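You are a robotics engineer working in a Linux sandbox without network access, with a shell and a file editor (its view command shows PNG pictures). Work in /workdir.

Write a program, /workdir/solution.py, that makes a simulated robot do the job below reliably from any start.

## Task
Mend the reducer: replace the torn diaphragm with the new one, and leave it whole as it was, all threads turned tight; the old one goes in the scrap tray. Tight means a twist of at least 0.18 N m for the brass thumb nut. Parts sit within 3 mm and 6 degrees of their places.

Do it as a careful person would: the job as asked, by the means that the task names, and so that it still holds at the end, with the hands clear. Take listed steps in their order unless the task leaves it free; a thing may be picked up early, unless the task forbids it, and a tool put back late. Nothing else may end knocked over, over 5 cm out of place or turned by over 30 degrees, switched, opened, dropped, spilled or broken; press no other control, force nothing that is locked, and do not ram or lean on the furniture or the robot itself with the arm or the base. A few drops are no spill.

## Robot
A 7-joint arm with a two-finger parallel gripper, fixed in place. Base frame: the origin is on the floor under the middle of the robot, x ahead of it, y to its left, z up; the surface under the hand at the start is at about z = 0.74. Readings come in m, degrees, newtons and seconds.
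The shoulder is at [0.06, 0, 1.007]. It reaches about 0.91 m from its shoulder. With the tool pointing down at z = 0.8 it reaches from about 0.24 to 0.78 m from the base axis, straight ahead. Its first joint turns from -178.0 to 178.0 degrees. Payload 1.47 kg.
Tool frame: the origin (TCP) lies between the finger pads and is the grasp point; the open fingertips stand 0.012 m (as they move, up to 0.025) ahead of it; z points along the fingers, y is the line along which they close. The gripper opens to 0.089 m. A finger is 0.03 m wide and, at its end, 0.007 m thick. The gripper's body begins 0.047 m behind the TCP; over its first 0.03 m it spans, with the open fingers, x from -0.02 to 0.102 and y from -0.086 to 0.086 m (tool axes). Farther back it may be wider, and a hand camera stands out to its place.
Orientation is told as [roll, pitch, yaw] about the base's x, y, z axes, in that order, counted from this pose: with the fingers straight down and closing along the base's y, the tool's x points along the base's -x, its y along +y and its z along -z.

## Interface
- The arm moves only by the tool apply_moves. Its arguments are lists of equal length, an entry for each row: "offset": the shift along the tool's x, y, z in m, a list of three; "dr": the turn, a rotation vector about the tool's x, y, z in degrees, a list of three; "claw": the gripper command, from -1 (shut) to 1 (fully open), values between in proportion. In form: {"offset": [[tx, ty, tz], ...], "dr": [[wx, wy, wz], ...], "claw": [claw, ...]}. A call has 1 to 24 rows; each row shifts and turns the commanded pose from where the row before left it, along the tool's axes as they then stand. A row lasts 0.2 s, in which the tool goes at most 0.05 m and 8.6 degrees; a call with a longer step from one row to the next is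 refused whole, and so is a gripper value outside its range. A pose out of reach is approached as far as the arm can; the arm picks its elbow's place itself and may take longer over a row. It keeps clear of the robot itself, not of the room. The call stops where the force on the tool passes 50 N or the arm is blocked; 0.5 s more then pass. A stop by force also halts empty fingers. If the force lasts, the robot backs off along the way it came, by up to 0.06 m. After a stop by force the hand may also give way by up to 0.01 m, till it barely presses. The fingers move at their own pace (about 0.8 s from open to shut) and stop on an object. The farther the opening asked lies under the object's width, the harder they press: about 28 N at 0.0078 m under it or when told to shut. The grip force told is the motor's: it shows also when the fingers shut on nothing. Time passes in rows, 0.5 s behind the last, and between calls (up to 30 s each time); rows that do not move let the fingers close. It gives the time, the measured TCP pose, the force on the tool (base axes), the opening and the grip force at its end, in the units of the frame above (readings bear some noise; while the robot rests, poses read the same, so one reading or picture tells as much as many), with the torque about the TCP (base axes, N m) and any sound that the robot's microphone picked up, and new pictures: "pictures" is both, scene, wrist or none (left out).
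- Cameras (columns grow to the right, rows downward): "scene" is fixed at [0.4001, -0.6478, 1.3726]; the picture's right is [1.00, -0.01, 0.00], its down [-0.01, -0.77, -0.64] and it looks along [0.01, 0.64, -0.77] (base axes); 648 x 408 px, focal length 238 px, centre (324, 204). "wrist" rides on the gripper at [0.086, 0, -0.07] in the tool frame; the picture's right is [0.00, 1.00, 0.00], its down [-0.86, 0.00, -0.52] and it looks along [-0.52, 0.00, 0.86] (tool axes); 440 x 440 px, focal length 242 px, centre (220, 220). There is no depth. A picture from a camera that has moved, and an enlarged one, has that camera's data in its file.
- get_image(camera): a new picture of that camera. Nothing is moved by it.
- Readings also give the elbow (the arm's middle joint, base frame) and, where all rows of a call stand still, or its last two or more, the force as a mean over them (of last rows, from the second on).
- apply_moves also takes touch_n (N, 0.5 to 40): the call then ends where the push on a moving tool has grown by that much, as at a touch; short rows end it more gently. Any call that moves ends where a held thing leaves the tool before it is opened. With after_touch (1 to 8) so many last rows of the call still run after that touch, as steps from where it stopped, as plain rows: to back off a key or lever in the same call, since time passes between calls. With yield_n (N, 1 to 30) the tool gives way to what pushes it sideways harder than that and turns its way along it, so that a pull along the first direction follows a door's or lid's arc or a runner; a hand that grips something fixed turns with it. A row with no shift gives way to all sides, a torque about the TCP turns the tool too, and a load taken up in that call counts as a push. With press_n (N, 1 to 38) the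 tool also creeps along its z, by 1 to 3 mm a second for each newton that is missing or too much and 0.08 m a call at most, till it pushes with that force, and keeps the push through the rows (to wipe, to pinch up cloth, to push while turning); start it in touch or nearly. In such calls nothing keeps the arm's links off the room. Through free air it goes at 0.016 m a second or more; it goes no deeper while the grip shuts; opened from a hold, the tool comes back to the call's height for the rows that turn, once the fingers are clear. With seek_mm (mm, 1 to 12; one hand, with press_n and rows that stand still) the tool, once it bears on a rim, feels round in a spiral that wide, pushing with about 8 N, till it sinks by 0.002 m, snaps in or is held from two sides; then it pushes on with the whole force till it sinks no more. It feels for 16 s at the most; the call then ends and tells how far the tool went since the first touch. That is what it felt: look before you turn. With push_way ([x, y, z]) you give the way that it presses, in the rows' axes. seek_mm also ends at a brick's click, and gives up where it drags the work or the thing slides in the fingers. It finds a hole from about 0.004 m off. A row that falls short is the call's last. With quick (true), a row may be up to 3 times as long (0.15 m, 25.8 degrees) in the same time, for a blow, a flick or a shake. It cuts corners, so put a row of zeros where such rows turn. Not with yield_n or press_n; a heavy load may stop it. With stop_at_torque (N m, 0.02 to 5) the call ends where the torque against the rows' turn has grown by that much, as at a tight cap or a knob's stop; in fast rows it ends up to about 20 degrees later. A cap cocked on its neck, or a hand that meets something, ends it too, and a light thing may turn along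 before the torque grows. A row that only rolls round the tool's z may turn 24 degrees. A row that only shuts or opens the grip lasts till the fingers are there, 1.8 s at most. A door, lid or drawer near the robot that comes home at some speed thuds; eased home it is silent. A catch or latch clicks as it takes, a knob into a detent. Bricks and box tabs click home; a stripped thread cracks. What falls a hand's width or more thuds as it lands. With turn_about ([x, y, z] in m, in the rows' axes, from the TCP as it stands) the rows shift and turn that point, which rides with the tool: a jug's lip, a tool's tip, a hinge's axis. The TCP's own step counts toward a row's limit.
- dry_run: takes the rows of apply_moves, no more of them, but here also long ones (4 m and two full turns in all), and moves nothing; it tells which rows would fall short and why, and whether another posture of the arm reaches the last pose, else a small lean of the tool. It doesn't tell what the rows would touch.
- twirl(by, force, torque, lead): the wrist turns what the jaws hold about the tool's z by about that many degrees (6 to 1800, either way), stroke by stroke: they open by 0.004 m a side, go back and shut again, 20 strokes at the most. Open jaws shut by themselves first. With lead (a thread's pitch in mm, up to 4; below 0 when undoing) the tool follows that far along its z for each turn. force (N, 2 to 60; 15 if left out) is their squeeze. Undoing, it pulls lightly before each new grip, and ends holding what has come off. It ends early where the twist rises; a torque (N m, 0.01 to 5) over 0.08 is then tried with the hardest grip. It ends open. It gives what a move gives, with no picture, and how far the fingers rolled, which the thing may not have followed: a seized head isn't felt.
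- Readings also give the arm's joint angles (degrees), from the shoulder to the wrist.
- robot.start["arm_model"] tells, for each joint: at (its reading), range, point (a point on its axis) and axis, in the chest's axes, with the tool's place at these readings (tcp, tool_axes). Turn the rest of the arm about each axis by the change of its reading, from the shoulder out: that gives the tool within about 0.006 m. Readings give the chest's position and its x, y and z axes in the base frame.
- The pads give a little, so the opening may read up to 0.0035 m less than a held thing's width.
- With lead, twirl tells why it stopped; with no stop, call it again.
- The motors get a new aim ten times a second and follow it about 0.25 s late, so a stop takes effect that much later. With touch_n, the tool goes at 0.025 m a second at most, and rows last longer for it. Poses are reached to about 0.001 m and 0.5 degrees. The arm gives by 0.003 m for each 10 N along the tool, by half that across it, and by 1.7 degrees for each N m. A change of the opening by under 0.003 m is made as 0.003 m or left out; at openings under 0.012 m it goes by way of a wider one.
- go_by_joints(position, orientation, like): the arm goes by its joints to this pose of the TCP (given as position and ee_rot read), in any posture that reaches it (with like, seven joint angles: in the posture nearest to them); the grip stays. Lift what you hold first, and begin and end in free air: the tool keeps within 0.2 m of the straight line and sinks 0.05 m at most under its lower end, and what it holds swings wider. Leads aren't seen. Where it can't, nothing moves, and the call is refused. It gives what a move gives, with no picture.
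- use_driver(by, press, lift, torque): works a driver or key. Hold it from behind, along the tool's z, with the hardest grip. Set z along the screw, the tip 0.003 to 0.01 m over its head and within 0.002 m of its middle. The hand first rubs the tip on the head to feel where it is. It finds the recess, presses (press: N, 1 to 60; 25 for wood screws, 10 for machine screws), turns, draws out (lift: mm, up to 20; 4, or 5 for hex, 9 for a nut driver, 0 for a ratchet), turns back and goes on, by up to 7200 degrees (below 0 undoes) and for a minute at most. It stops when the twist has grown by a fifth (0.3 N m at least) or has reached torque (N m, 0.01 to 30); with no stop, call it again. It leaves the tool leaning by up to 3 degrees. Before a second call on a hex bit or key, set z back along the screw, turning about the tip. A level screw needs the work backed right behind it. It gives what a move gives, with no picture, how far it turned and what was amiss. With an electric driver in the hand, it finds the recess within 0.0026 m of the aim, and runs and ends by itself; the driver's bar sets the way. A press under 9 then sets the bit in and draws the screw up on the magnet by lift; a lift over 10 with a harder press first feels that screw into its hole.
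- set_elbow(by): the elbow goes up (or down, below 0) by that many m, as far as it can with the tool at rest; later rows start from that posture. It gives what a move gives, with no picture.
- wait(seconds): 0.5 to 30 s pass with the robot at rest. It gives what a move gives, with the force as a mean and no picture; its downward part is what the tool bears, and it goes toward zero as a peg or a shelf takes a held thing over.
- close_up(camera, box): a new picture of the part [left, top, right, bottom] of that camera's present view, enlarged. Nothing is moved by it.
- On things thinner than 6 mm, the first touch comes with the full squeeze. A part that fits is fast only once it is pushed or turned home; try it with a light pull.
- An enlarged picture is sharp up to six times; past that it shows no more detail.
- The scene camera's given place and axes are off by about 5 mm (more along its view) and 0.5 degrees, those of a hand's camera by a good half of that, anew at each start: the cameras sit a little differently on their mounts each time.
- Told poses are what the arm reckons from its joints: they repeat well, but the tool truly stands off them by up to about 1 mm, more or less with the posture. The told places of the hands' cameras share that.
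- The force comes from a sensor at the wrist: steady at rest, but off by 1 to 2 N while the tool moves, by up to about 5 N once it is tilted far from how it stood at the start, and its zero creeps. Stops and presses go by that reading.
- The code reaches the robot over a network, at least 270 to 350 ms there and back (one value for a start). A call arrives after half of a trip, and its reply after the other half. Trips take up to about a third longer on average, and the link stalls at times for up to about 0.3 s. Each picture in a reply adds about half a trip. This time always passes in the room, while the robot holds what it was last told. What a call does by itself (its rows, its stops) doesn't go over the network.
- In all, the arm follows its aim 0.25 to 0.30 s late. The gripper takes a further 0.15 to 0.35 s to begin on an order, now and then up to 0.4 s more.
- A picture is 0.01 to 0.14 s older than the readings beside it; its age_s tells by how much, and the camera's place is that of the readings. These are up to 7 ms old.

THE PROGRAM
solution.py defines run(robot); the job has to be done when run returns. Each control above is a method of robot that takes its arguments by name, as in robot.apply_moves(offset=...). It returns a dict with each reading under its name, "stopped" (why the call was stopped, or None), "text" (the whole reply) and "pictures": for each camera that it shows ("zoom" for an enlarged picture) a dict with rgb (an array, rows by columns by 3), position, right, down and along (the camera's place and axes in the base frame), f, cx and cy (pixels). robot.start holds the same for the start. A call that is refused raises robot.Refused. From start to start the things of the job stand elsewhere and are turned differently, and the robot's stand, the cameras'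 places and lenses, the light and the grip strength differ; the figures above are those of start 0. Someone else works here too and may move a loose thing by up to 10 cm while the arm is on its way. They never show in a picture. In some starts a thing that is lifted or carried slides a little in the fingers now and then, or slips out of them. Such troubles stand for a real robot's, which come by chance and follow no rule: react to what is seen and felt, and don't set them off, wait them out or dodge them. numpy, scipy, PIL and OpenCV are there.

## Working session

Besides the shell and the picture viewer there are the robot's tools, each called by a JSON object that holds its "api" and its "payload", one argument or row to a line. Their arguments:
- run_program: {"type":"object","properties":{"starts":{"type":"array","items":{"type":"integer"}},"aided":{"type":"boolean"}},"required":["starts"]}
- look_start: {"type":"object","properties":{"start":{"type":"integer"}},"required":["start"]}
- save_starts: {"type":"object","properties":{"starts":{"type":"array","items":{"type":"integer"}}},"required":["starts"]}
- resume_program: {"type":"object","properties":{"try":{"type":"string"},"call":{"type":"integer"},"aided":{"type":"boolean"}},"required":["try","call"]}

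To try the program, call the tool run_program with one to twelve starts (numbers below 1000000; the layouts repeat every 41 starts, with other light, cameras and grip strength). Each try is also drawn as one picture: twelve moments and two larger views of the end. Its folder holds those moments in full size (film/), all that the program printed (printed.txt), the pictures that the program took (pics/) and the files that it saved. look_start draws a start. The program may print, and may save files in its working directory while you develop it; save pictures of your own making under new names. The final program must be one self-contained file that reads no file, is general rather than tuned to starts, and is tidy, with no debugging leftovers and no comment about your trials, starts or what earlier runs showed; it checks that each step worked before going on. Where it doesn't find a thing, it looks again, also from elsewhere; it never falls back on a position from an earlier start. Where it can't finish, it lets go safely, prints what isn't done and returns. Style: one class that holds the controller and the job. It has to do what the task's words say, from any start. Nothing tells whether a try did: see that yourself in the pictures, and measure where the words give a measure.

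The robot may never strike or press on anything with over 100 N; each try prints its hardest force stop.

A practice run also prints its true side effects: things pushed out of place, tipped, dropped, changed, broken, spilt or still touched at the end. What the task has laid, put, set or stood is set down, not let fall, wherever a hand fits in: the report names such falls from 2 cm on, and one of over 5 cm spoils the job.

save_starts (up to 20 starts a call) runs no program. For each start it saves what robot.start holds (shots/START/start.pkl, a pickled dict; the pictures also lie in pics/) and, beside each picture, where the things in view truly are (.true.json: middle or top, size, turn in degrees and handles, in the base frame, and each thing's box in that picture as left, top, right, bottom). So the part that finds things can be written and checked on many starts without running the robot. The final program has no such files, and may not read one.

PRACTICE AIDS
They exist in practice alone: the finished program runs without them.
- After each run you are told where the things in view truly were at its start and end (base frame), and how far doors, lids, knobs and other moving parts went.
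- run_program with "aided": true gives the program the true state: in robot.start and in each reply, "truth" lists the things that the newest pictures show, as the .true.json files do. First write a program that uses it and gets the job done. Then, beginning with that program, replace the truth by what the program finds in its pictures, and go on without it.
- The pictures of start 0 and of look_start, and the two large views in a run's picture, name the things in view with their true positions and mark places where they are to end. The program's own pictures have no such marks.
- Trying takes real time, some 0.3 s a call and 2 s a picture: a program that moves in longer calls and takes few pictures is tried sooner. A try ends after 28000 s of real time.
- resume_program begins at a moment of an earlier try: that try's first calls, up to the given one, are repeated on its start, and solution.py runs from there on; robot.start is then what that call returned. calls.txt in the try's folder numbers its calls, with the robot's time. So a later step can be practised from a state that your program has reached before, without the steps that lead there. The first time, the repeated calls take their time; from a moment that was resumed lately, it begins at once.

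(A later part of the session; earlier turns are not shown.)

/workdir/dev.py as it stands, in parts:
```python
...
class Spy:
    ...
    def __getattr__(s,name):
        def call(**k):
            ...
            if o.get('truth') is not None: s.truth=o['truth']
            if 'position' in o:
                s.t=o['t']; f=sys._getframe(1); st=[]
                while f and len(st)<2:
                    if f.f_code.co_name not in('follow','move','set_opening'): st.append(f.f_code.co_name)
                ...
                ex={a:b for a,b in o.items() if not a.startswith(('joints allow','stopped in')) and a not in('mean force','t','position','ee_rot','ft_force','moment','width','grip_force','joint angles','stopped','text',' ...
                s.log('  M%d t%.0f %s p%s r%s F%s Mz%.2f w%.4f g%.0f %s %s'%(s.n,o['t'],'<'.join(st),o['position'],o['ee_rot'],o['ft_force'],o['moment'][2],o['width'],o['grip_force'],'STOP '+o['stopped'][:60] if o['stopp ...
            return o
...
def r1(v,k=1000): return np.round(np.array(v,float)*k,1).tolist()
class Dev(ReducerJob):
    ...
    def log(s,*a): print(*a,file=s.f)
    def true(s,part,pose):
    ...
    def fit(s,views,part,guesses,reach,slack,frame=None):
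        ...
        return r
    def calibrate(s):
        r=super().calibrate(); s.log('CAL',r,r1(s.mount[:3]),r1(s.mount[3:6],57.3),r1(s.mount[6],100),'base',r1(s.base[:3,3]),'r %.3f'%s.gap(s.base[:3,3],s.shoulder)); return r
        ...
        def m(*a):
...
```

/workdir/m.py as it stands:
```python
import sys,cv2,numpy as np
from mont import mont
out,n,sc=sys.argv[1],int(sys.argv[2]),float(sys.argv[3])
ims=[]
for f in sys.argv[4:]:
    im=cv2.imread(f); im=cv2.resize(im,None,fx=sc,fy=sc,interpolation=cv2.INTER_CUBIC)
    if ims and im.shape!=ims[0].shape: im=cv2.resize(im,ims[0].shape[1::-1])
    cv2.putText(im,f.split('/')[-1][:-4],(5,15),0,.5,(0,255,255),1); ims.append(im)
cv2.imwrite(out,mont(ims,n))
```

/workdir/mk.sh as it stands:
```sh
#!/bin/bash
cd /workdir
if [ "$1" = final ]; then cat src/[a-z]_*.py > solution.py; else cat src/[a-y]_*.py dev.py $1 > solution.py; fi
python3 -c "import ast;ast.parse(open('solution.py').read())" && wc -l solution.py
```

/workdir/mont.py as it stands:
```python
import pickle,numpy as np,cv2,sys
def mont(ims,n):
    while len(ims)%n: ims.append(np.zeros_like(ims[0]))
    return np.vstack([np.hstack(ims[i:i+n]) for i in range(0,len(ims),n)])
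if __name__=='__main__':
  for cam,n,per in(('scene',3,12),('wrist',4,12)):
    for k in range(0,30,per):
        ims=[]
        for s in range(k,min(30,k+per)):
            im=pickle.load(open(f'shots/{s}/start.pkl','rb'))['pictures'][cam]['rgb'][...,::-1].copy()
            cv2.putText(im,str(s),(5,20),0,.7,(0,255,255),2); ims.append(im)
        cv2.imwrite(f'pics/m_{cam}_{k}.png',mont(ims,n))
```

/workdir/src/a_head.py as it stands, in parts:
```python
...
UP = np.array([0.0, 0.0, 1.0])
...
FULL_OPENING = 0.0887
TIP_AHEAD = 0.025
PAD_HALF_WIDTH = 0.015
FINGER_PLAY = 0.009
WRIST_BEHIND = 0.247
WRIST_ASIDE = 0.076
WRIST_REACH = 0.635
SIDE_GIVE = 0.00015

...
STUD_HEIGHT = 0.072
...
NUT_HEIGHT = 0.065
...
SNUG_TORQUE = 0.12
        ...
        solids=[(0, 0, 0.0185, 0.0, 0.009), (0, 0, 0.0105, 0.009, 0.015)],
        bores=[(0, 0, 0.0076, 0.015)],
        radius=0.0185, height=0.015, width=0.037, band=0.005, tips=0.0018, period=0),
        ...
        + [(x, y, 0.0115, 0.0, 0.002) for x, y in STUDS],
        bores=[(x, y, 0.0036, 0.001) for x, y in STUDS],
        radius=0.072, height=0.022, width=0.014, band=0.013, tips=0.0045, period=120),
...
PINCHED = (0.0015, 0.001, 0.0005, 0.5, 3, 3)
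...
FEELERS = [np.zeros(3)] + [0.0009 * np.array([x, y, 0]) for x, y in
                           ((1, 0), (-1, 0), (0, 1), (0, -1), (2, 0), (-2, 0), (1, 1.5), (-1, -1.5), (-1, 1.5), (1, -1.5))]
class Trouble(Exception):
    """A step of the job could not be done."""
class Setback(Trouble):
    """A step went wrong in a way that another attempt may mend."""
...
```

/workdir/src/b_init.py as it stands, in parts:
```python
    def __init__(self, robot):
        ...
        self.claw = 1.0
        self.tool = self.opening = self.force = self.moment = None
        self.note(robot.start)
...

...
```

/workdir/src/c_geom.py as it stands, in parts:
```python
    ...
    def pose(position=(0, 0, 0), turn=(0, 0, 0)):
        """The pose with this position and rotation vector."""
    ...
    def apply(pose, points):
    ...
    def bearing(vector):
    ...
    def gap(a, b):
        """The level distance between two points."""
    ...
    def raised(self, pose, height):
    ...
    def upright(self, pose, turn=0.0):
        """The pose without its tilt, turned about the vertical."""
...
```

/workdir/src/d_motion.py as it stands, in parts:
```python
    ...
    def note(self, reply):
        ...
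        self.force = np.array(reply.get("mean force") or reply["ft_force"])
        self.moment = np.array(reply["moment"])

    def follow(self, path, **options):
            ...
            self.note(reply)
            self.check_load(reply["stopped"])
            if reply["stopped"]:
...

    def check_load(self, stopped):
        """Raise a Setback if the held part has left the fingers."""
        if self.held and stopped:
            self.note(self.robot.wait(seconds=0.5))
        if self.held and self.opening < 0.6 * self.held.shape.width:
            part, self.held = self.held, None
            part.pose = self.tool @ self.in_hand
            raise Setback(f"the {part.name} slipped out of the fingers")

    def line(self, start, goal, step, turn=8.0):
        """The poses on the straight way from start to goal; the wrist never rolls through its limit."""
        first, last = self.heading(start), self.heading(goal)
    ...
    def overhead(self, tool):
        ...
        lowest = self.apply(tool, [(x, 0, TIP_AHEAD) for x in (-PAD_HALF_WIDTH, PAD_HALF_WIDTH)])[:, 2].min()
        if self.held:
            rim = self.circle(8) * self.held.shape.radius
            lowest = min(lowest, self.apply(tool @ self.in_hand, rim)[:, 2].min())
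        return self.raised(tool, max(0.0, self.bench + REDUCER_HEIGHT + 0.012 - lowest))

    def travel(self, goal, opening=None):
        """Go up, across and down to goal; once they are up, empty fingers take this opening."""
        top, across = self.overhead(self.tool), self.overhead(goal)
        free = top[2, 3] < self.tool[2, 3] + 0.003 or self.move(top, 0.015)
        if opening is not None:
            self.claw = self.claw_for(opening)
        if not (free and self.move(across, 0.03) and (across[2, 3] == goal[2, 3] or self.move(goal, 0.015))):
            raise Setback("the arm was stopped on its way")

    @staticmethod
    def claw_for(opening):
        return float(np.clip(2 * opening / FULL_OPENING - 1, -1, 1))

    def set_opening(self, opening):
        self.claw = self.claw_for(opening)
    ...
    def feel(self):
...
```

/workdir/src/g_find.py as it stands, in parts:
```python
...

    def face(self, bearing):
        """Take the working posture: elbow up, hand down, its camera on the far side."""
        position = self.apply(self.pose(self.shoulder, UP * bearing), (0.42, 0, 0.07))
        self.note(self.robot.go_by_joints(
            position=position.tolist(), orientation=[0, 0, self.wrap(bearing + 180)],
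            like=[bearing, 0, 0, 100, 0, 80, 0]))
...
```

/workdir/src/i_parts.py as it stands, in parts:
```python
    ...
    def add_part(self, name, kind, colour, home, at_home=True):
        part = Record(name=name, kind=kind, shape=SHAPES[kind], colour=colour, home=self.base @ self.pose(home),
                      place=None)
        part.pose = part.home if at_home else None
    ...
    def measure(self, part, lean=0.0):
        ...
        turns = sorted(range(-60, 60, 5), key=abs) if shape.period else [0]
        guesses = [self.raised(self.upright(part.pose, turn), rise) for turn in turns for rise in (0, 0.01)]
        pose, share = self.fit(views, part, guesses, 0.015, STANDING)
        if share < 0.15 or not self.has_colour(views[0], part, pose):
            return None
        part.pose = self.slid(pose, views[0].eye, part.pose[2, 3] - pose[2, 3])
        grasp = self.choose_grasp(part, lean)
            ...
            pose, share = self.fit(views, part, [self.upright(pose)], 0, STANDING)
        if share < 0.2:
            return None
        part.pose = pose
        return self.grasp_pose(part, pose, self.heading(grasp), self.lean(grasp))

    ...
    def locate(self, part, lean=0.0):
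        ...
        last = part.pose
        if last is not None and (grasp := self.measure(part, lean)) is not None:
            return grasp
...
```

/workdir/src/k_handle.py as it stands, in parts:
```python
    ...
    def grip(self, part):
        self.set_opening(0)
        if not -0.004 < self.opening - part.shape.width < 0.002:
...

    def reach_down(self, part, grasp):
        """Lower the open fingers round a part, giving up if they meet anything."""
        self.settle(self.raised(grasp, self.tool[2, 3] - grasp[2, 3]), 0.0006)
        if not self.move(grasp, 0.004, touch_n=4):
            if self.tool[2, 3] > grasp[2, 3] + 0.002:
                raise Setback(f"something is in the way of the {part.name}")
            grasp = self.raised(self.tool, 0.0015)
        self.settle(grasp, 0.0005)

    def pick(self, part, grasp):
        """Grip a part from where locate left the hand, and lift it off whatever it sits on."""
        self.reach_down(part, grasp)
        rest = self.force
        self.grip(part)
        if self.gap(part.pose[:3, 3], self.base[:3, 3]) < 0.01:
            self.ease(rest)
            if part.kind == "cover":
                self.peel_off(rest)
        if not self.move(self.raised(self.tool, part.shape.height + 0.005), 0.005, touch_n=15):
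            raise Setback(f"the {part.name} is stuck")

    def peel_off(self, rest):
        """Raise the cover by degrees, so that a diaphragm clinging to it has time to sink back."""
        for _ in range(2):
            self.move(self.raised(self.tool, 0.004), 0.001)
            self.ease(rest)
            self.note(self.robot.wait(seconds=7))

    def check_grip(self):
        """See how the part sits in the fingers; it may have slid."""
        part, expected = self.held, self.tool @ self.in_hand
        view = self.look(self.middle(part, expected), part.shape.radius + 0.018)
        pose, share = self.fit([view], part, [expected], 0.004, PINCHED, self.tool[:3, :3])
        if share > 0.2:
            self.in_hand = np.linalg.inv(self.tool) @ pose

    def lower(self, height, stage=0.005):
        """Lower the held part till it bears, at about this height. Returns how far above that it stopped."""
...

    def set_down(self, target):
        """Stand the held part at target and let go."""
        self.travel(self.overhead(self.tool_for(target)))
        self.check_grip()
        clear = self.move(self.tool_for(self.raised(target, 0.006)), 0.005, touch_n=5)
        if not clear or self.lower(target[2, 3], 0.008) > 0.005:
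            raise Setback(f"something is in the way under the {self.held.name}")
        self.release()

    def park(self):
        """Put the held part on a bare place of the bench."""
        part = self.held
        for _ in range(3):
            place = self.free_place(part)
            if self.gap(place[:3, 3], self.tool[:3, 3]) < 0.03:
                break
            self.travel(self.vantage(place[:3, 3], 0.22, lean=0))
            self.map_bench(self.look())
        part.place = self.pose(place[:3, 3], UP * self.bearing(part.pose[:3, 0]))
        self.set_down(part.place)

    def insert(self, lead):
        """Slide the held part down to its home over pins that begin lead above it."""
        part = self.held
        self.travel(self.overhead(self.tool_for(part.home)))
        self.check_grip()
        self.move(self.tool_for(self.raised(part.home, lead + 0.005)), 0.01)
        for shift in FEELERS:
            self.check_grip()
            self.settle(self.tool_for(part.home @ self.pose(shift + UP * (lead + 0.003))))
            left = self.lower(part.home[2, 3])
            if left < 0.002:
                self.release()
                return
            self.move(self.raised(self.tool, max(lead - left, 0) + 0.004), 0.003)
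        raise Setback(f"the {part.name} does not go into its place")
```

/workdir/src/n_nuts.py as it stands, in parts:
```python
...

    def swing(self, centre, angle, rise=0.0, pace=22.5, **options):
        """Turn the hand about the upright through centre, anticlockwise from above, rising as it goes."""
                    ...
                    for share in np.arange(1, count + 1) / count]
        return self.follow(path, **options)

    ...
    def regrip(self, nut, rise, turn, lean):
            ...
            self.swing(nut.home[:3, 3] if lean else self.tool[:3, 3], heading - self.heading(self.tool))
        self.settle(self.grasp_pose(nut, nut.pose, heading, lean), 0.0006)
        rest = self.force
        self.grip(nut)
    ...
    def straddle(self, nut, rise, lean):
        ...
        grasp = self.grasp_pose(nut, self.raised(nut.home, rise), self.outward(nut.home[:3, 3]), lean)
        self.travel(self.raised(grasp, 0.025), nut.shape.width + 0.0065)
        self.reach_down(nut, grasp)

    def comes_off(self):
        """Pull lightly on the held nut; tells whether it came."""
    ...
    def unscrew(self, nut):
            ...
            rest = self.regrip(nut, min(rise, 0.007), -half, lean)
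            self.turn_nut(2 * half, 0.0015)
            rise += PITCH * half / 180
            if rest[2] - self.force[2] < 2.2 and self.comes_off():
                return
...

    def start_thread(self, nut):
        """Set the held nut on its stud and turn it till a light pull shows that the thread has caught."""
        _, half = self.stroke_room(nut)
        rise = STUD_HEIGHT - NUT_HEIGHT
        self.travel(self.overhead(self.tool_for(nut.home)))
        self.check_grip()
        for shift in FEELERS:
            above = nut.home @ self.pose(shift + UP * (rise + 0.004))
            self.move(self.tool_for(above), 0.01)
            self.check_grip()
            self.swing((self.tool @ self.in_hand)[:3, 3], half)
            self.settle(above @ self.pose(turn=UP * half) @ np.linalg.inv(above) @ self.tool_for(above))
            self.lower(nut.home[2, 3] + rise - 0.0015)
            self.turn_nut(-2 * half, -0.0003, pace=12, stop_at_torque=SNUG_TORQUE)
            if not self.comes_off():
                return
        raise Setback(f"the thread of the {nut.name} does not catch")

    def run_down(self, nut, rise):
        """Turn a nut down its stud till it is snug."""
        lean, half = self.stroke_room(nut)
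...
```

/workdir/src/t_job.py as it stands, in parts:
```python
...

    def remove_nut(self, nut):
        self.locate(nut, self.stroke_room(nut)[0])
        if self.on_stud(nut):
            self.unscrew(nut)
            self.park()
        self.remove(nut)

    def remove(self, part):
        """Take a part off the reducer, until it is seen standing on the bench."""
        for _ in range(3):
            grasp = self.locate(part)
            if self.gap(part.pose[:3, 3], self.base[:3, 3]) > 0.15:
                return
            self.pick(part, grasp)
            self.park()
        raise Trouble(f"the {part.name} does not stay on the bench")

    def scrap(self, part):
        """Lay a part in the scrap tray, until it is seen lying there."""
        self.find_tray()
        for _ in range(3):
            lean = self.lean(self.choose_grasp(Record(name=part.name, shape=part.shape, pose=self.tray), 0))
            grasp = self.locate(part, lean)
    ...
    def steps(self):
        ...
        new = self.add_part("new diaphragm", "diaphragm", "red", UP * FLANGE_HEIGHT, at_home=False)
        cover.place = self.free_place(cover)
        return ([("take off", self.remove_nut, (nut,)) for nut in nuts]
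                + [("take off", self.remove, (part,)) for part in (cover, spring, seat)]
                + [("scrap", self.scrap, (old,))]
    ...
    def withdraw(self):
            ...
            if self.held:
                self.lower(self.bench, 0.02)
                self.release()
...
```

View /workdir/pics/a.png

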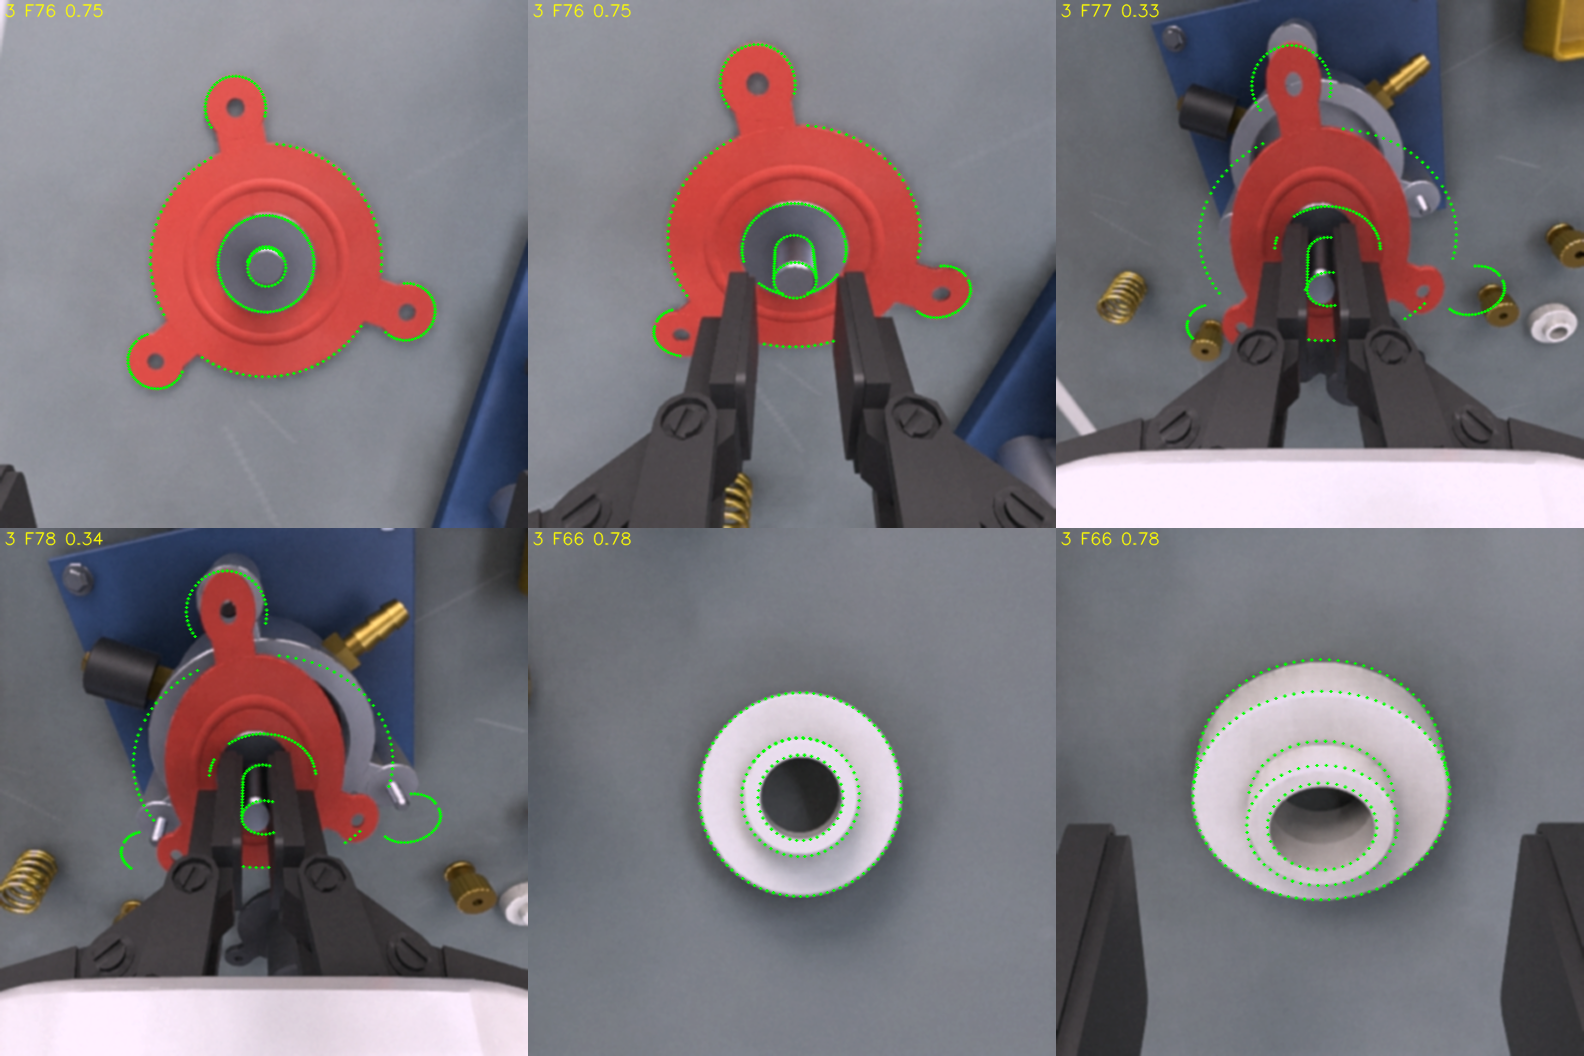

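```bash
cd /workdir && grep -h EXTRA runs/013*/log.txt | sed 's/.*EXTRA//' | cut -c1-200 | sort | uniq -c | sort -rn | head -5
sed -i "s/bores=\[(x, y, 0.0036, 0.001)/bores=[(x, y, 0.0036, 0.002)/; s/(0, 0, 0.0076, 0.015)/(0, 0, 0.0074, 0.015)/" src/a_head.py
python3 - <<'E'
s=open('/workdir/dev.py').read()
s=s.replace("w%.4f g%.0f %s %s'%(","w%.4f g%.0f j%s %s %s'%(").replace("o['grip_force'],'STOP '","o['grip_force'],[int(o['joint angles'][i]) for i in (2,4,6)],'STOP '")
s=s.replace("            if 'position' in o:\n","            if 'position' in o:\n                s.last=o\n")
open('/workdir/dev.py','w').write(s)
E
cat > x1.py <<'E'

def run(robot):
    robot.start['pictures']=robot.get_image(camera='wrist')['pictures']; robot.start.setdefault('arm_model',{'point':[0,[.06,0,0]]})
    j=Dev(robot); j.claw=j.claw_for(.023); j.robot.log=lambda *a:0
    def T(tag):
        o=j.robot.get_image(camera='wrist'); cv2.imwrite(tag+'.png',o['pictures']['wrist']['rgb'][...,::-1])
        j.log(tag,r1(j.tool[:3,3]),j.opening,j.robot.last['grip_force'],j.force,[(t['centre'],t['size'],t['yaw'],t['tilt'],t['foot_top_z']) for t in o['truth'] if t['name']=='diaphragm'])
    g=j.tool.copy()
    for w in (.0135,.013,.012):
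        j.set_opening(w); j.move(j.raised(g,.012),.004); j.note(j.robot.wait(seconds=4)); T('w%d'%(w*1e4)); j.move(g,.004); j.set_opening(.023)
    j.set_opening(0)
    P=j.pose([.7513,.1774,.7392],UP*(56+90-120-.2)); ih=np.linalg.inv(j.tool)@P; ih[1,3]=.0003
    j.move(j.raised(g,.13)); H=j.pose([.7097,0,.7977])@np.linalg.inv(ih)
    j.move(j.raised(H,.07)); j.move(j.raised(H,.03)); j.move(j.raised(H,.018),.004); T('above')
    for k in range(6):
        r=j.move(j.raised(j.tool,-.003),.001); j.feel(); T('d%d'%k)
    j.set_opening(.023); j.feel(); T('open'); j.move(j.raised(j.tool,.05)); T('up')
    G=j.raised(H,.06)
    def E(): m=np.linalg.inv(G)@j.tool; return str(r1(m[:3,3])+r1(Rotation.from_matrix(m[:3,:3]).as_rotvec(degrees=True),1))
    for name,seq in (('diag',[j.pose((0,.0015,-.004),(1,0,1))]),('diag2',[j.pose((.001,.001,-.004),(.7,.7,.7)),j.pose((.0005,.0005,-.002),(.35,.35,.35))]),('z',[j.pose((0,0,-.004))]),
        ('diag3',[j.pose((0,.002,-.004),(-1,0,1.5))]*2+[j.pose((0,.001,-.002),(-.5,0,.75))])):
        out=[]
        for k in range(5): j.follow([G@d for d in seq]+[G]); out.append(E())
        j.log(name,*out)
    for ax in (2,0):
        out=[]
        for d in [1,.1,.1,.1,.3,-.05,-.05,-.05,-.05,-.05,-.1,-.3,.3,-.3,1,-1]:
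            a=j.tool; j.follow([j.tool@j.pose(turn=np.eye(3)[ax]*d)]); out.append((d,r1(Rotation.from_matrix((np.linalg.inv(a)@j.tool)[:3,:3]).as_rotvec(degrees=True),1)[ax]))
        j.log(out)
E
./mk.sh x1.py
```

```text
      1  {'out of reach, approached as far as the arm can': 'row 1 (row 1: joint 1 at its end (1 is at the shoulder); short by 0.005 m and 0.0 degrees)'}
      1  {'heard': 'thud'}
1271 solution.py
```

{"api": "resume_program", "payload": {
  "try": "013_start3",
  "call": 571,
  "aided": true
}}

```text
start 3: the program ran to its end; ended at 1127 s after 100 calls; force stops 0; side effects: none; picture: runs/014_start3/film.png
truly, at the start (base frame, m): diaphragm middle [0.741, 0.184, 0.751], turned 56.0 degrees; reducer cover middle [0.723, 0.0, 0.827], turned -90.0 degrees; brass thumb nut middle [0.77, 0.0, 0.817], turned -90.0 degrees; brass thumb nut middle [0.68, 0.052, 0.817], turned -90.0 degrees; brass thumb nut middle [0.68, -0.052, 0.817], turned -90.0 degrees; scrap top [0.811, -0.219, 0.744], turned -92.0 degrees
truly, at the end (base frame, m): diaphragm middle [0.704, 0.011, 0.809], turned 30.0 degrees; spring seat middle [0.505, -0.165, 0.747], turned -105.0 degrees; reducer spring middle [0.61, 0.175, 0.755], turned -79.0 degrees; reducer cover middle [0.522, 0.007, 0.767], turned -90.0 degrees; brass thumb nut middle [0.545, -0.115, 0.752], turned 84.0 degrees; brass thumb nut middle [0.55, 0.125, 0.752], turned 147.0 degrees; brass thumb nut middle [0.595, -0.166, 0.752], turned 118.0 degrees; torn diaphragm middle [0.814, -0.228, 0.755], turned -107.0 degrees; scrap tray middle [0.811, -0.219, 0.757], turned -93.0 degrees; reducer leaflet middle [1.055, -0.088, 0.873], turned -80.0 degrees
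truly, parts that move: brown carton back top flap turns from 90 (shut) to 0 (open) degrees: 0 at the start, 0 to 0 on the way, 0 at the end; brown carton front top flap turns from 90 (shut) to 0 (open) degrees: 0 at the start, 0 to 0 on the way, 0 at the end
```

```bash
cd /workdir; cat runs/014*/log.txt; python3 m.py pics/a.png 4 0.9 runs/014*/{w135,w130,w120,above,d2,d5,open,up}.png
```

```text
w135 [749.6, 177.3, 781.8] 0.014 0.3 [-0.22 -0.52 -1.78] [([0.741, 0.185, 0.762], [0.127, 0.118, 0.022], 56.0, 0, [0.751, 0.773])]
w130 [750.7, 176.9, 783.2] 0.0131 1.0 [-0.44 -0.38 -1.63] [([0.742, 0.185, 0.764], [0.127, 0.118, 0.022], 55.0, 0, [0.753, 0.775])]
w120 [749.2, 177.3, 782.8] 0.0131 1.6 [-0.58 -0.52 -1.71] [([0.741, 0.185, 0.764], [0.127, 0.118, 0.022], 55.0, 0, [0.753, 0.775])]
above [709.4, 0.4, 845.6] 0.0097 27.6 [-0.6 -0.5 -1.2] [([0.705, 0.011, 0.827], [0.127, 0.118, 0.022], 28.0, 0, [0.815, 0.838])]
d0 [709.2, 0.6, 843.2] 0.0097 28.1 [-0.38 -0.4  -1.34] [([0.705, 0.011, 0.824], [0.127, 0.118, 0.022], 28.0, 0, [0.813, 0.835])]
d1 [709.2, 0.5, 840.6] 0.0097 27.3 [-0.58 -0.2  -1.11] [([0.705, 0.011, 0.822], [0.127, 0.118, 0.022], 28.0, 0, [0.811, 0.833])]
d2 [709.1, 0.8, 838.3] 0.0097 27.5 [-1.34 -0.21  1.65] [([0.705, 0.012, 0.819], [0.127, 0.118, 0.022], 28.0, 2, [0.805, 0.834])]
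d3 [708.8, 1.0, 836.2] 0.0097 27.9 [0.27 0.27 1.7 ] [([0.704, 0.012, 0.816], [0.127, 0.118, 0.022], 28.0, 5, [0.798, 0.835])]
d4 [708.3, 0.9, 833.5] 0.0097 28.4 [0.15 0.41 2.74] [([0.704, 0.012, 0.814], [0.127, 0.118, 0.022], 28.0, 7, [0.792, 0.835])]
d5 [708.3, 0.7, 833.5] 0.0097 27.9 [-2.86 -0.13  6.23] [([0.704, 0.012, 0.814], [0.127, 0.118, 0.022], 27.0, 7, [0.792, 0.835])]
open [707.6, 0.4, 833.2] 0.0223 0.0 [-0.6  -0.43 -1.06] [([0.704, 0.011, 0.809], [0.127, 0.118, 0.022], 30.0, 0, [0.798, 0.82])]
up [707.7, 1.1, 879.2] 0.0223 0.1 [-0.4 -0.6 -1. ] [([0.704, 0.011, 0.809], [0.127, 0.118, 0.022], 30.0, 0, [0.798, 0.82])]
diag [0.5, 0.3, 0.0, -0.1, -0.0, 0.0] [-0.6, -0.5, 0.5, 0.1, 0.1, -0.3] [0.2, 0.1, -0.1, -0.2, -0.1, 0.2] [-0.1, 1.0, 0.2, 0.1, 0.0, 0.2] [0.4, -0.6, -0.1, 0.1, 0.1, -0.0]
diag2 [0.5, -0.5, -0.5, -0.1, -0.0, -0.4] [-0.4, 0.7, 0.5, 0.2, -0.1, -0.1] [-0.2, -0.2, -0.4, 0.2, 0.0, 0.5] [0.7, -0.8, 0.8, -0.4, -0.1, -0.3] [-0.4, 0.7, 0.1, 0.3, 0.2, -0.2]
z [0.1, -0.6, -0.3, -0.1, -0.2, 0.3] [0.2, 0.2, -0.3, -0.1, -0.1, -0.2] [0.1, 0.1, -1.1, 0.2, 0.1, 0.1] [-0.3, -0.2, 1.2, 0.1, 0.0, 0.1] [-0.3, 0.0, -0.5, -0.2, 0.3, -0.0]
diag3 [-0.2, -0.1, 0.6, -0.1, -0.2, -0.2] [0.8, 0.4, 0.1, 0.1, 0.1, -0.0] [0.0, -0.4, -0.3, 0.1, -0.2, 0.0] [-0.3, 0.2, -0.4, -0.1, 0.0, 0.2] [0.1, -0.3, 0.4, -0.3, -0.0, -0.1]
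[(1, 0.9), (0.1, -0.0), (0.1, 0.4), (0.1, 0.1), (0.3, -0.0), (-0.05, -0.0), (-0.05, -0.0), (-0.05, -0.0), (-0.05, -0.0), (-0.05, -0.0), (-0.1, -0.0), (-0.3, -0.5), (0.3, 0.5), (-0.3, -0.5), (1, 1.0), (-1, -1.1)]
[(1, 1.2), (0.1, 0.3), (0.1, -0.0), (0.1, 0.0), (0.3, 0.3), (-0.05, 0.0), (-0.05, 0.0), (-0.05, 0.0), (-0.05, 0.0), (-0.05, 0.0), (-0.1, -0.4), (-0.3, 0.1), (0.3, 0.0), (-0.3, 0.0), (1, 0.7), (-1, -0.8)]
```

View /workdir/pics/a.png

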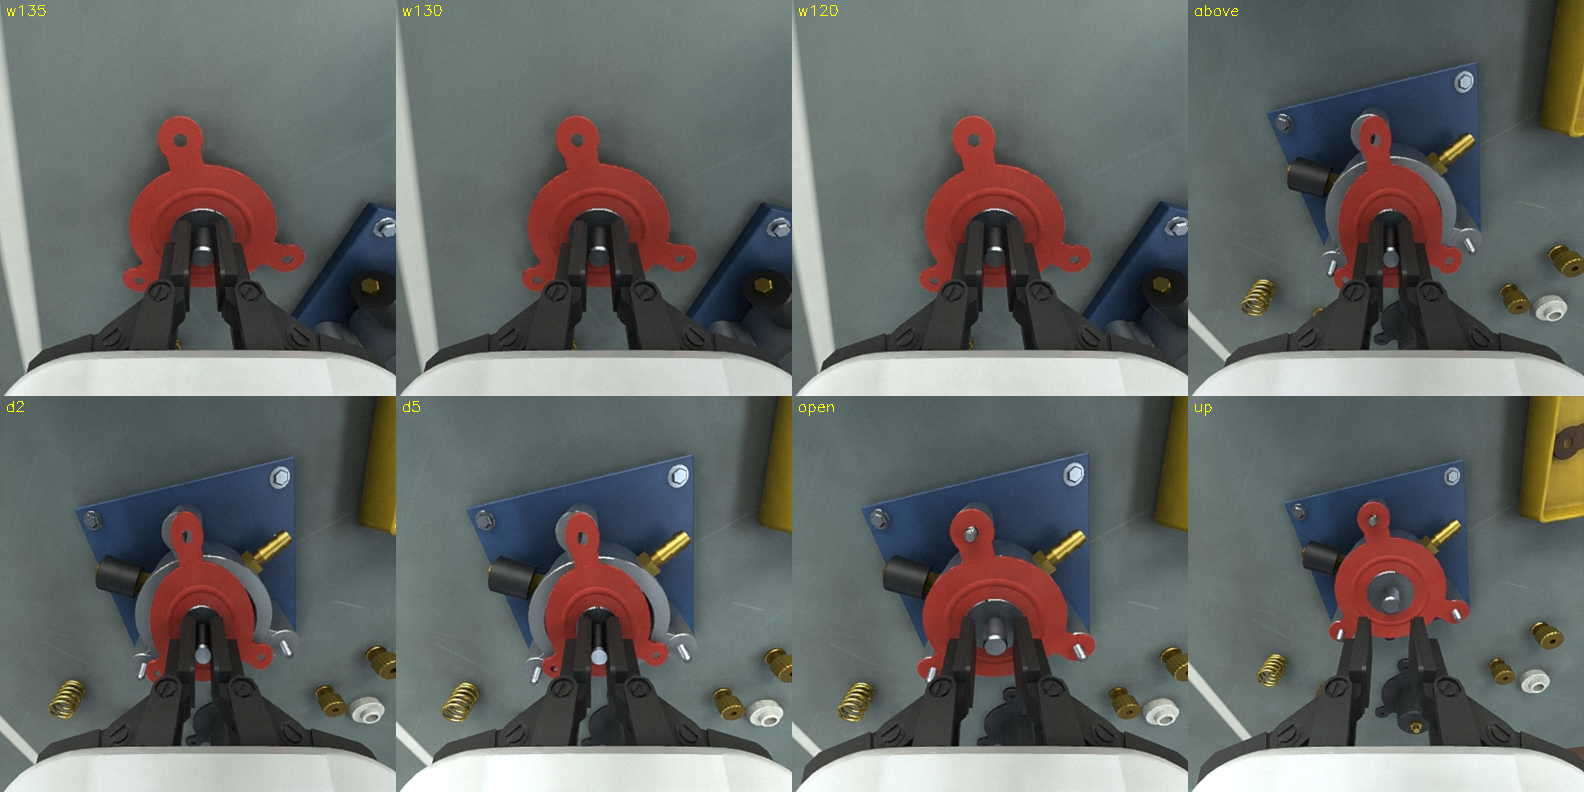

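```bash
cd /workdir && cat > x2.py <<'E'

def run(robot):
    robot.start['pictures']=robot.get_image(camera='wrist')['pictures']; robot.start.setdefault('arm_model',{'point':[0,[.06,0,0]]})
    j=Dev(robot); j.claw=-1; j.robot.log=lambda *a:0
    def T(tag):
        o=j.robot.get_image(camera='wrist')
        j.log(tag,r1(j.tool[:3,3]),j.opening,j.force,j.moment,[(t['centre'],t['yaw'],t['tilt']) for t in o['truth'] if t['name']=='torn diaphragm'])
    g=j.tool.copy(); j.feel(); T('0')
    for k in range(6):
        j.follow(j.line(j.tool,j.raised(j.tool,.0019),.0005)); f=j.force; j.feel(); T('u%d %s'%(k,f))
    j.move(g,.0005); j.set_opening(.023); j.feel(); T('open')
    for dx,dy in((0,.001),(.001,0),(0,0)):
        j.move(j.raised(g,.005)); j.move(j.pose((dx,dy,0))@g,.002); j.set_opening(0); j.feel(); T('G')
        for k in range(2):
            r=j.move(j.raised(j.tool,.005),.001,touch_n=8); f=j.force; j.feel(); T('v%d %s %s'%(k,r,f))
        j.move(j.pose((dx,dy,0))@g,.0005); j.set_opening(.023); j.note(robot.wait(seconds=3))
E
./mk.sh x2.py
```

```text
1258 solution.py
```

{"api": "resume_program", "payload": {
  "try": "013_start2",
  "call": 555,
  "aided": true
}}

```text
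start 2: the program ran to its end; ended at 995 s after 67 calls; force stops 0; side effects: rd torn is still touched; picture: runs/015_start2/film.png
truly, at the start (base frame, m): diaphragm middle [0.679, 0.167, 0.751], turned -160.0 degrees; reducer cover middle [0.673, 0.0, 0.827], turned -90.0 degrees; brass thumb nut middle [0.72, 0.0, 0.817], turned -90.0 degrees; brass thumb nut middle [0.63, 0.052, 0.817], turned -90.0 degrees; brass thumb nut middle [0.63, -0.052, 0.817], turned -90.0 degrees; torn diaphragm middle [0.673, 0.0, 0.809], turned -90.0 degrees; scrap top [0.692, -0.194, 0.744], turned -94.0 degrees
truly, at the end (base frame, m): diaphragm middle [0.679, 0.167, 0.751], turned -160.0 degrees; spring seat middle [0.414, -0.12, 0.747], turned -109.0 degrees; reducer spring middle [0.545, 0.19, 0.755], turned -68.0 degrees; reducer cover middle [0.473, 0.004, 0.767], turned -90.0 degrees; brass thumb nut middle [0.496, -0.115, 0.752], turned 120.0 degrees; brass thumb nut middle [0.501, 0.125, 0.752], turned 150.0 degrees; brass thumb nut middle [0.546, -0.164, 0.752], turned 117.0 degrees; torn diaphragm middle [0.673, 0.0, 0.809], turned -90.0 degrees; scrap top [0.692, -0.194, 0.744], turned -94.0 degrees; scrap tray middle [0.692, -0.194, 0.757], turned -94.0 degrees; reducer leaflet middle [0.999, -0.016, 0.873], turned -98.0 degrees; coil cap middle [0.72, 0.375, 0.747], turned -90.0 degrees; temperature sensor middle [0.64, 0.384, 0.765], turned -90.0 degrees; rubber mount middle [0.8, 0.4, 0.752], turned -90.0 degrees; coil cap middle [0.72, 0.43, 0.747], turned -90.0 degrees
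```

```bash
cd /workdir; cat runs/015*/log.txt
```

```text
0 [660.2, -0.6, 825.9] 0.0137 [-1.37  1.86 -0.44] [0.23 0.14 0.14] [([0.673, 0.0, 0.809], -90.0, 0)]
u0 [-0.7  2.6 -3.5] [660.0, -0.8, 826.7] 0.0137 [-0.91  2.33 -3.37] [-0.11  0.02  0.03] [([0.673, 0.0, 0.81], -90.0, 0)]
u1 [ 0.2  2.3 -5.7] [660.0, -0.6, 828.4] 0.0137 [-0.64  2.53 -4.47] [-0.14 -0.02  0.04] [([0.673, 0.0, 0.812], -90.0, 1)]
u2 [ 0.   2.3 -6. ] [660.0, -0.7, 830.1] 0.0137 [-0.59  2.48 -4.96] [0.04 0.01 0.  ] [([0.673, 0.0, 0.813], -90.0, 1)]
u3 [-0.4  3.1 -6. ] [660.2, -0.5, 832.2] 0.0137 [-0.98  2.52 -4.48] [ 0.17 -0.01 -0.09] [([0.673, 0.0, 0.815], -90.0, 1)]
u4 [-0.6  2.8 -5.8] [660.1, -0.9, 833.8] 0.0137 [-0.95  2.52 -4.53] [-0.07 -0.03 -0.19] [([0.673, 0.0, 0.817], -90.0, 1)]
u5 [-0.3  3.  -5.8] [660.1, -0.5, 836.0] 0.0137 [-0.64  2.65 -4.61] [ 0.12  0.01 -0.1 ] [([0.673, 0.0, 0.819], -90.0, 1)]
open [660.2, -0.6, 831.0] 0.0238 [ 0.41 -0.37 -0.54] [ 0.03  0.07 -0.01] [([0.673, 0.0, 0.809], -90.0, 0)]
G [661.0, -0.9, 826.7] 0.0137 [ 0.2  -3.29 -0.52] [ 0.01  0.04 -0.18] [([0.673, 0.0, 0.809], -90.0, 0)]
v0 True [ 2.8 -3.4 -6. ] [661.0, -0.7, 828.5] 0.0137 [ 1.78 -3.66 -4.53] [ 0.03 -0.08 -0.18] [([0.672, 0.0, 0.812], -90.0, 2)]
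v1 True [ 3.  -3.6 -7.4] [660.7, -0.7, 832.8] 0.0137 [ 2.2  -3.74 -5.7 ] [-0.09 -0.08 -0.17] [([0.672, 0.0, 0.816], -90.0, 4)]
G [661.1, -0.8, 825.7] 0.0137 [ 0.91 -1.87 -0.33] [-0.11  0.06 -0.12] [([0.673, -0.001, 0.809], -90.0, 0)]
v0 False [-0.6 -1.3 -0.9] [661.3, -0.7, 827.6] 0.0137 [-0.04 -1.04 -0.04] [-0.03  0.08 -0.04] [([0.673, -0.001, 0.811], -90.0, 0)]
v1 False [-1.7 -1.6 -1.6] [661.2, -0.8, 830.0] 0.0137 [-1.25 -0.99 -0.23] [-0.03  0.14  0.01] [([0.673, -0.001, 0.813], -90.0, 1)]
G [660.9, -0.7, 826.5] 0.0137 [ 0.7   0.57 -0.54] [-0.07  0.07  0.09] [([0.673, 0.0, 0.809], -90.0, 0)]
v0 True [ 1.6  0.5 -7.5] [660.6, -0.7, 830.4] 0.0137 [-0.31  0.02 -4.35] [ 0.03 -0.01  0.  ] [([0.673, 0.0, 0.813], -90.0, 2)]
v1 False [ 0.5 -0.2 -1.3] [660.4, -0.8, 832.6] 0.014 [ 0.43 -0.29 -1.33] [0.01 0.05 0.  ] [([0.672, 0.0, 0.815], -90.0, 3)]
```

```bash
cd /workdir && cat > ed.py <<'E'
import re
def rep(f,a,b,n=1):
    p='/workdir/src/'+f if not f.startswith('/') else f; s=open(p).read()
    assert a in s,(f,a); open(p,'w').write(s.replace(a,b) if n==0 else s.replace(a,b,n))
def meth(f,name,new):
    p='/workdir/src/'+f; s=open(p).read()
    m=re.search(r'(    @staticmethod\n)?    def %s\(.*?(?=\n    @staticmethod\n|\n    def |\n    # -----|\Z)'%name,s,re.S); assert m,name
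    new=new.strip('\n')
    s=s[:m.start()]+(new+'\n' if new else '')+s[m.end()+(0 if new else 1):]; open(p,'w').write(s.rstrip('\n')+'\n')
E
python3 - <<'E'
import sys; sys.path.insert(0,'/workdir')
from ed import *
rep('b_init.py','self.tool = self.opening = self.force = self.moment = None','self.tool = self.joints = self.opening = self.force = None')
rep('d_motion.py','self.moment = np.array(reply["moment"])','self.joints = reply["joint angles"]')
meth('d_motion.py','check_load','''
    def check_load(self, stopped):
        """Raise a Setback if the held part has left the fingers."""
        if self.held and ("left the tool" in (stopped or "") or self.opening < 0.6 * self.held.shape.width):
            self.lose_load()

    def lose_load(self):
        part, self.held = self.held, None
        part.pose, part.astray = self.tool @ self.in_hand, True
        raise Setback(f"the {part.name} slipped out of the fingers")
''')
meth('d_motion.py','move','''
    def move(self, goal, step=0.02, rest=False, **options):
        """Go straight to goal; with rest, stand there for a steady reading of the force.

        The arm makes no turn finer than half a degree, so such a turn is left out.
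        """
        turn = Rotation.from_matrix(self.tool[:3, :3] @ goal[:3, :3].T).as_rotvec(degrees=True)
        if np.linalg.norm(turn) < 0.45:
            tips = self.apply(goal, UP * TIP_AHEAD)
            goal = self.pose(tips, turn) @ self.pose(-tips) @ goal
        return self.follow(self.line(self.tool, goal, step) + [goal] * 3 * rest, **options)
''')
meth('d_motion.py','settle','''
    def take_posture(self, tool):
        """Go to a pose in free air by the joints, with the elbow up."""
        angles = Rotation.from_matrix(tool[:3, :3] * (-1, 1, -1)).as_euler("xyz", degrees=True)
        self.note(self.robot.go_by_joints(position=tool[:3, 3].tolist(), orientation=angles.tolist(),
                                          like=[self.outward(tool[:3, 3]), 0, 0, 90, 0, 80, 0]))
''')
meth('d_motion.py','travel','''
    def travel(self, goal, opening=None):
        """Go up, across and down to goal; once they are up, empty fingers take this opening."""
        top, across = self.overhead(self.tool), self.overhead(goal)
        free = top[2, 3] < self.tool[2, 3] + 0.003 or self.move(top, 0.015)
        if opening is not None:
            self.claw = self.claw_for(opening)
        if free and not self.held and abs(self.joints[2]) > 35:
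            self.move(self.raised(top, 0.04))
            self.take_posture(self.tool)
        free = free and self.move(across, 0.025 if self.held else 0.035)
        if not (free and (across[2, 3] == goal[2, 3] or self.move(goal, 0.01, touch_n=6))):
            raise Setback("the arm was stopped on its way")
''')
meth('g_find.py','face','''
    def face(self, bearing):
        """Take the working posture: hand down, its camera on the far side."""
        self.take_posture(self.hand(self.apply(self.pose(self.shoulder, UP * bearing), (0.42, 0, 0.07)), bearing))
''')
rep('i_parts.py','place=None)','place=None, astray=False, grip_opening=0.0)')
rep('i_parts.py','share < 0.15','share < 0.4'); rep('i_parts.py','share < 0.2:','share < 0.4:')
rep('i_parts.py','if last is not None and (grasp','if last is not None and not part.astray and (grasp')
rep('i_parts.py','        part.pose = pose\n','        part.pose, part.astray = pose, False\n')
rep('i_parts.py','''        guesses = [self.raised(self.upright(part.pose, turn), rise) for turn in turns for rise in (0, 0.01)]
''','''        on_reducer = self.gap(part.pose[:3, 3], self.base[:3, 3]) < 0.12
        rises = np.arange(0, 0.11 if on_reducer and part.astray else 0.011, 0.01)
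        guesses = [self.slid(self.upright(part.pose, turn), views[0].eye, rise) for turn in turns for rise in rises]
''')
rep('i_parts.py','part.pose = self.slid(pose, views[0].eye, part.pose[2, 3] - pose[2, 3])','part.pose = pose')
rep('k_handle.py','self.set_opening(0)','self.set_opening(part.grip_opening)')
meth('k_handle.py','ease','''
    def easing(self, rest):
        """The shift that gives way to a sideways push on the hand, rest being the force without it."""
        push = (self.force - rest) * (1, 1, 0)
        return self.pose(np.clip(push * SIDE_GIVE, -0.001, 0.001) * (np.linalg.norm(push) > 0.8))
''')
meth('k_handle.py','reach_down','''
    def reach_down(self, part, grasp):
        """Lower the open fingers round a part, giving up if they meet anything."""
        if not self.move(grasp, 0.004, touch_n=4):
            short = self.tool[2, 3] - grasp[2, 3]
            self.move(self.raised(self.tool, 0.0015))
            if short > 0.002:
                raise Setback(f"something is in the way of the {part.name}")
''')
meth('k_handle.py','pick','''
    def pick(self, part, grasp):
        """Grip a part from where locate left the hand, and ease it off any pins that it sits on."""
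        self.reach_down(part, grasp)
        rest = self.force
        self.grip(part)
        if self.gap(part.pose[:3, 3], self.base[:3, 3]) > 0.01:
            return
        self.feel()
        for stage in range(4):
            self.move(self.raised(self.easing(rest) @ self.tool, 0.004), 0.001, rest=True)
            if rest[2] - self.force[2] > 16:
                self.release()
                raise Setback(f"the {part.name} is stuck")
            if part.kind == "cover" and stage < 2:
                self.note(self.robot.wait(seconds=6))  # A diaphragm that clings to the cover sinks back.
        self.move(self.overhead(self.tool), 0.008)
''')
meth('k_handle.py','peel_off','')
meth('k_handle.py','check_grip','''
    def check_grip(self):
        """See how the part sits in the fingers; it may have slid."""
        part, expected = self.held, self.tool @ self.in_hand
        view = self.look(self.middle(part, expected), part.shape.radius + 0.018)
        pose, share = self.fit([view], part, [expected], 0.006, PINCHED, self.tool[:3, :3])
        if share > 0.4:
            self.in_hand = np.linalg.inv(self.tool) @ pose
''')
meth('k_handle.py','lower','''
    def lower(self, height):
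        """Lower the held part till it bears, at about this height. Returns how far above that it stopped."""
        rest = self.force
        for _ in range(30):
            left = (self.tool @ self.in_hand)[2, 3] - height
            push = self.force - rest
            if push[2] > 1.5 + min(1.5 * np.hypot(*push[:2]), 5) or left < -0.003:
                break
            stage = 0.002 if push[2] > 0.8 else np.clip(left + 0.001, 0.0015, 0.003)
            self.move(self.raised(self.easing(rest) @ self.tool, -stage), 0.001, rest=True)
        return (self.tool @ self.in_hand)[2, 3] - height
''')
meth('k_handle.py','set_down','''
    def set_down(self, target):
        """Stand the held part at target and let go."""
        self.travel(self.tool_for(self.raised(target, 0.02)))
        self.check_grip()
        if self.move(self.tool_for(self.raised(target, 0.006)), 0.004, touch_n=4):
            self.move(self.raised(self.tool, -0.009), 0.001, touch_n=3)
        if (self.tool @ self.in_hand)[2, 3] > target[2, 3] + 0.008:
            raise Setback(f"something is in the way under the {self.held.name}")
        self.release()

    def choose_place(self, part):
        """Look for a bare place for a part."""
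        for _ in range(3):
            aim = self.free_place(part)[:3, 3]
            self.travel(self.vantage(aim, 0.3, lean=10), None if self.held else FULL_OPENING)
            self.map_bench(self.look())
            part.place = self.free_place(part)
            if self.gap(part.place[:3, 3], aim) < 0.05:
                return
''')
meth('k_handle.py','park','''
    def park(self):
        """Put the held part on its place on the bench, turned as it was."""
        self.set_down(self.held.place @ self.pose(turn=UP * self.bearing(self.held.pose[:3, 0])))
''')
meth('k_handle.py','insert','''
    def insert(self, lead):
        """Slide the held part down to its home over pins that begin lead above it."""
        part = self.held
        self.travel(self.tool_for(self.raised(part.home, max(lead + 0.015, 0.9 * part.shape.height))))
        self.check_grip()
        self.move(self.tool_for(self.raised(part.home, self.height_over(part.home) - 0.002)))
        self.move(self.tool_for(self.raised(part.home, lead + 0.006)), 0.004, touch_n=5)
        for shift in FEELERS[:1 if part.grip_opening else None]:
            self.check_grip()
            self.move(self.tool_for(part.home @ self.pose(shift + UP * (lead + 0.002))), 0.002, rest=True)
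            left = self.lower(part.home[2, 3])
            if left < 0.004 or part.grip_opening:
                self.release()
                return
            self.move(self.raised(self.tool, max(lead - left, 0) + 0.007), 0.002)
        raise Setback(f"the {part.name} does not go into its place")

    def height_over(self, target):
        return (self.tool @ self.in_hand)[2, 3] - target[2, 3]
''')
rep('n_nuts.py','rise=0.0, pace=22.5, **options','rise=0.0, pace=22.5, rest=False, **options')
rep('n_nuts.py','return self.follow(path, **options)','return self.follow(path + path[-1:] * 3 * rest, **options)')
rep('n_nuts.py','''        self.settle(self.grasp_pose(nut, nut.pose, heading, lean), 0.0006)
''','''        grasp = self.grasp_pose(nut, nut.pose, self.heading(self.tool), lean)
        if np.abs(self.apply(grasp - self.tool, [UP * 0.02, -UP * 0.03])).max() > 0.0008:
            self.move(grasp)
''')
rep('n_nuts.py','self.turn_nut(2 * half, 0.0015)','self.turn_nut(2 * half, 0.002, rest=True)')
meth('n_nuts.py','comes_off','''
    def comes_off(self, rest):
        """Pull lightly on the held nut, rest being the force without a pull. Tells whether it came."""
        for _ in range(3):
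            if rest[2] - self.force[2] > 2.5:
                return False
            self.move(self.raised(self.easing(rest) @ self.tool, 0.002), 0.001, rest=True)
        return rest[2] - self.force[2] <= 2.5
''')
rep('n_nuts.py','if rest[2] - self.force[2] < 2.2 and self.comes_off():','if self.comes_off(rest):')
meth('n_nuts.py','start_thread','''
    def start_thread(self, nut):
        """Set the held nut on its stud and turn it till a light pull shows that the thread has caught."""
        _, half = self.stroke_room(nut)
        rise = STUD_HEIGHT - NUT_HEIGHT
        self.travel(self.tool_for(self.raised(nut.home, rise + 0.02)))
        for shift in FEELERS:
            self.check_grip()
            stud = nut.home @ self.pose(shift + UP * rise)
            wound = stud @ self.pose(turn=UP * half) @ np.linalg.inv(stud) @ self.tool_for(stud)
            self.move(self.raised(wound, 0.007))
            self.move(self.raised(wound, 0.002), 0.002, rest=True)
            rest = self.force
            self.lower(stud[2, 3] - 0.002)
            self.turn_nut(-2 * half, -0.0003, pace=12, stop_at_torque=SNUG_TORQUE)
            if not self.comes_off(rest):
                return
            self.move(self.tool_for(self.raised(stud, 0.007)))
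        raise Setback(f"the thread of the {nut.name} does not catch")
''')
rep('n_nuts.py','''        self.travel(self.raised(grasp, 0.025), nut.shape.width + 0.0065)
''','''        if self.gap(grasp[:3, 3], self.tool[:3, 3]) > 0.003:
            self.travel(self.raised(grasp, 0.025))
        self.set_opening(nut.shape.width + 0.006)
''')
rep('t_job.py','''        self.locate(nut, self.stroke_room(nut)[0])
        if self.on_stud(nut):
            self.unscrew(nut)
            self.park()
        self.remove(nut)
''','''        pass
''')
meth('t_job.py','remove_nut','')
meth('t_job.py','remove','''
    def remove(self, part):
        """Take a part off the reducer, until it is seen standing on the bench."""
        self.choose_place(part)
        for _ in range(3):
            grasp = self.locate(part, self.stroke_room(part)[0] if part.kind == "nut" else 0)
            if self.gap(part.pose[:3, 3], self.base[:3, 3]) > 0.15:
                return
            if part.kind == "nut" and self.on_stud(part):
                self.unscrew(part)
            else:
                self.pick(part, grasp)
            self.park()
        raise Trouble(f"the {part.name} does not stay on the bench")
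''')
rep('t_job.py','''[("take off", self.remove_nut, (nut,)) for nut in nuts]
                + [("take off", self.remove, (part,)) for part in (cover, spring, seat)]''','''[("take off", self.remove, (part,)) for part in (*nuts, cover, spring, seat)]''')
rep('t_job.py','''        cover.place = self''','''        new.grip_opening = SOFT_GRIP
        cover.place = self''')
rep('t_job.py','''                if self.held:
                    self.park()
                return method''','''                if self.held:
                    self.choose_place(self.held)
                    self.park()
                return method''')
rep('t_job.py','''            if self.held:
                self.park()
        except''','''            if self.held:
                self.choose_place(self.held)
                self.park()
        except''')
rep('t_job.py','self.lower(self.bench, 0.02)','self.move(self.raised(self.tool, -self.height_over(self.base)), 0.004, touch_n=4)')
rep('a_head.py','FINGER_PLAY = 0.009\n','FINGER_PLAY = 0.009\nSOFT_GRIP = 0.0115  # The opening that holds the new diaphragm by its pin without squashing it.\n')
rep('a_head.py','SIDE_GIVE = 0.00015','SIDE_GIVE = 0.0002')
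rep('/workdir/dev.py',"    def calibrate(s):","""    def lose_load(s):
        part=s.held; s.robot.wait(seconds=3); s.robot.get_image(camera='scene'); p=s.tool@s.in_hand
        s.log('SLIP',part.name,'at',r1(s.apply(np.linalg.inv(s.base),p[:3,3])),s.true(part,p)); super().lose_load()
    def calibrate(s):""")
E
./mk.sh
```

```text
1266 solution.py
```

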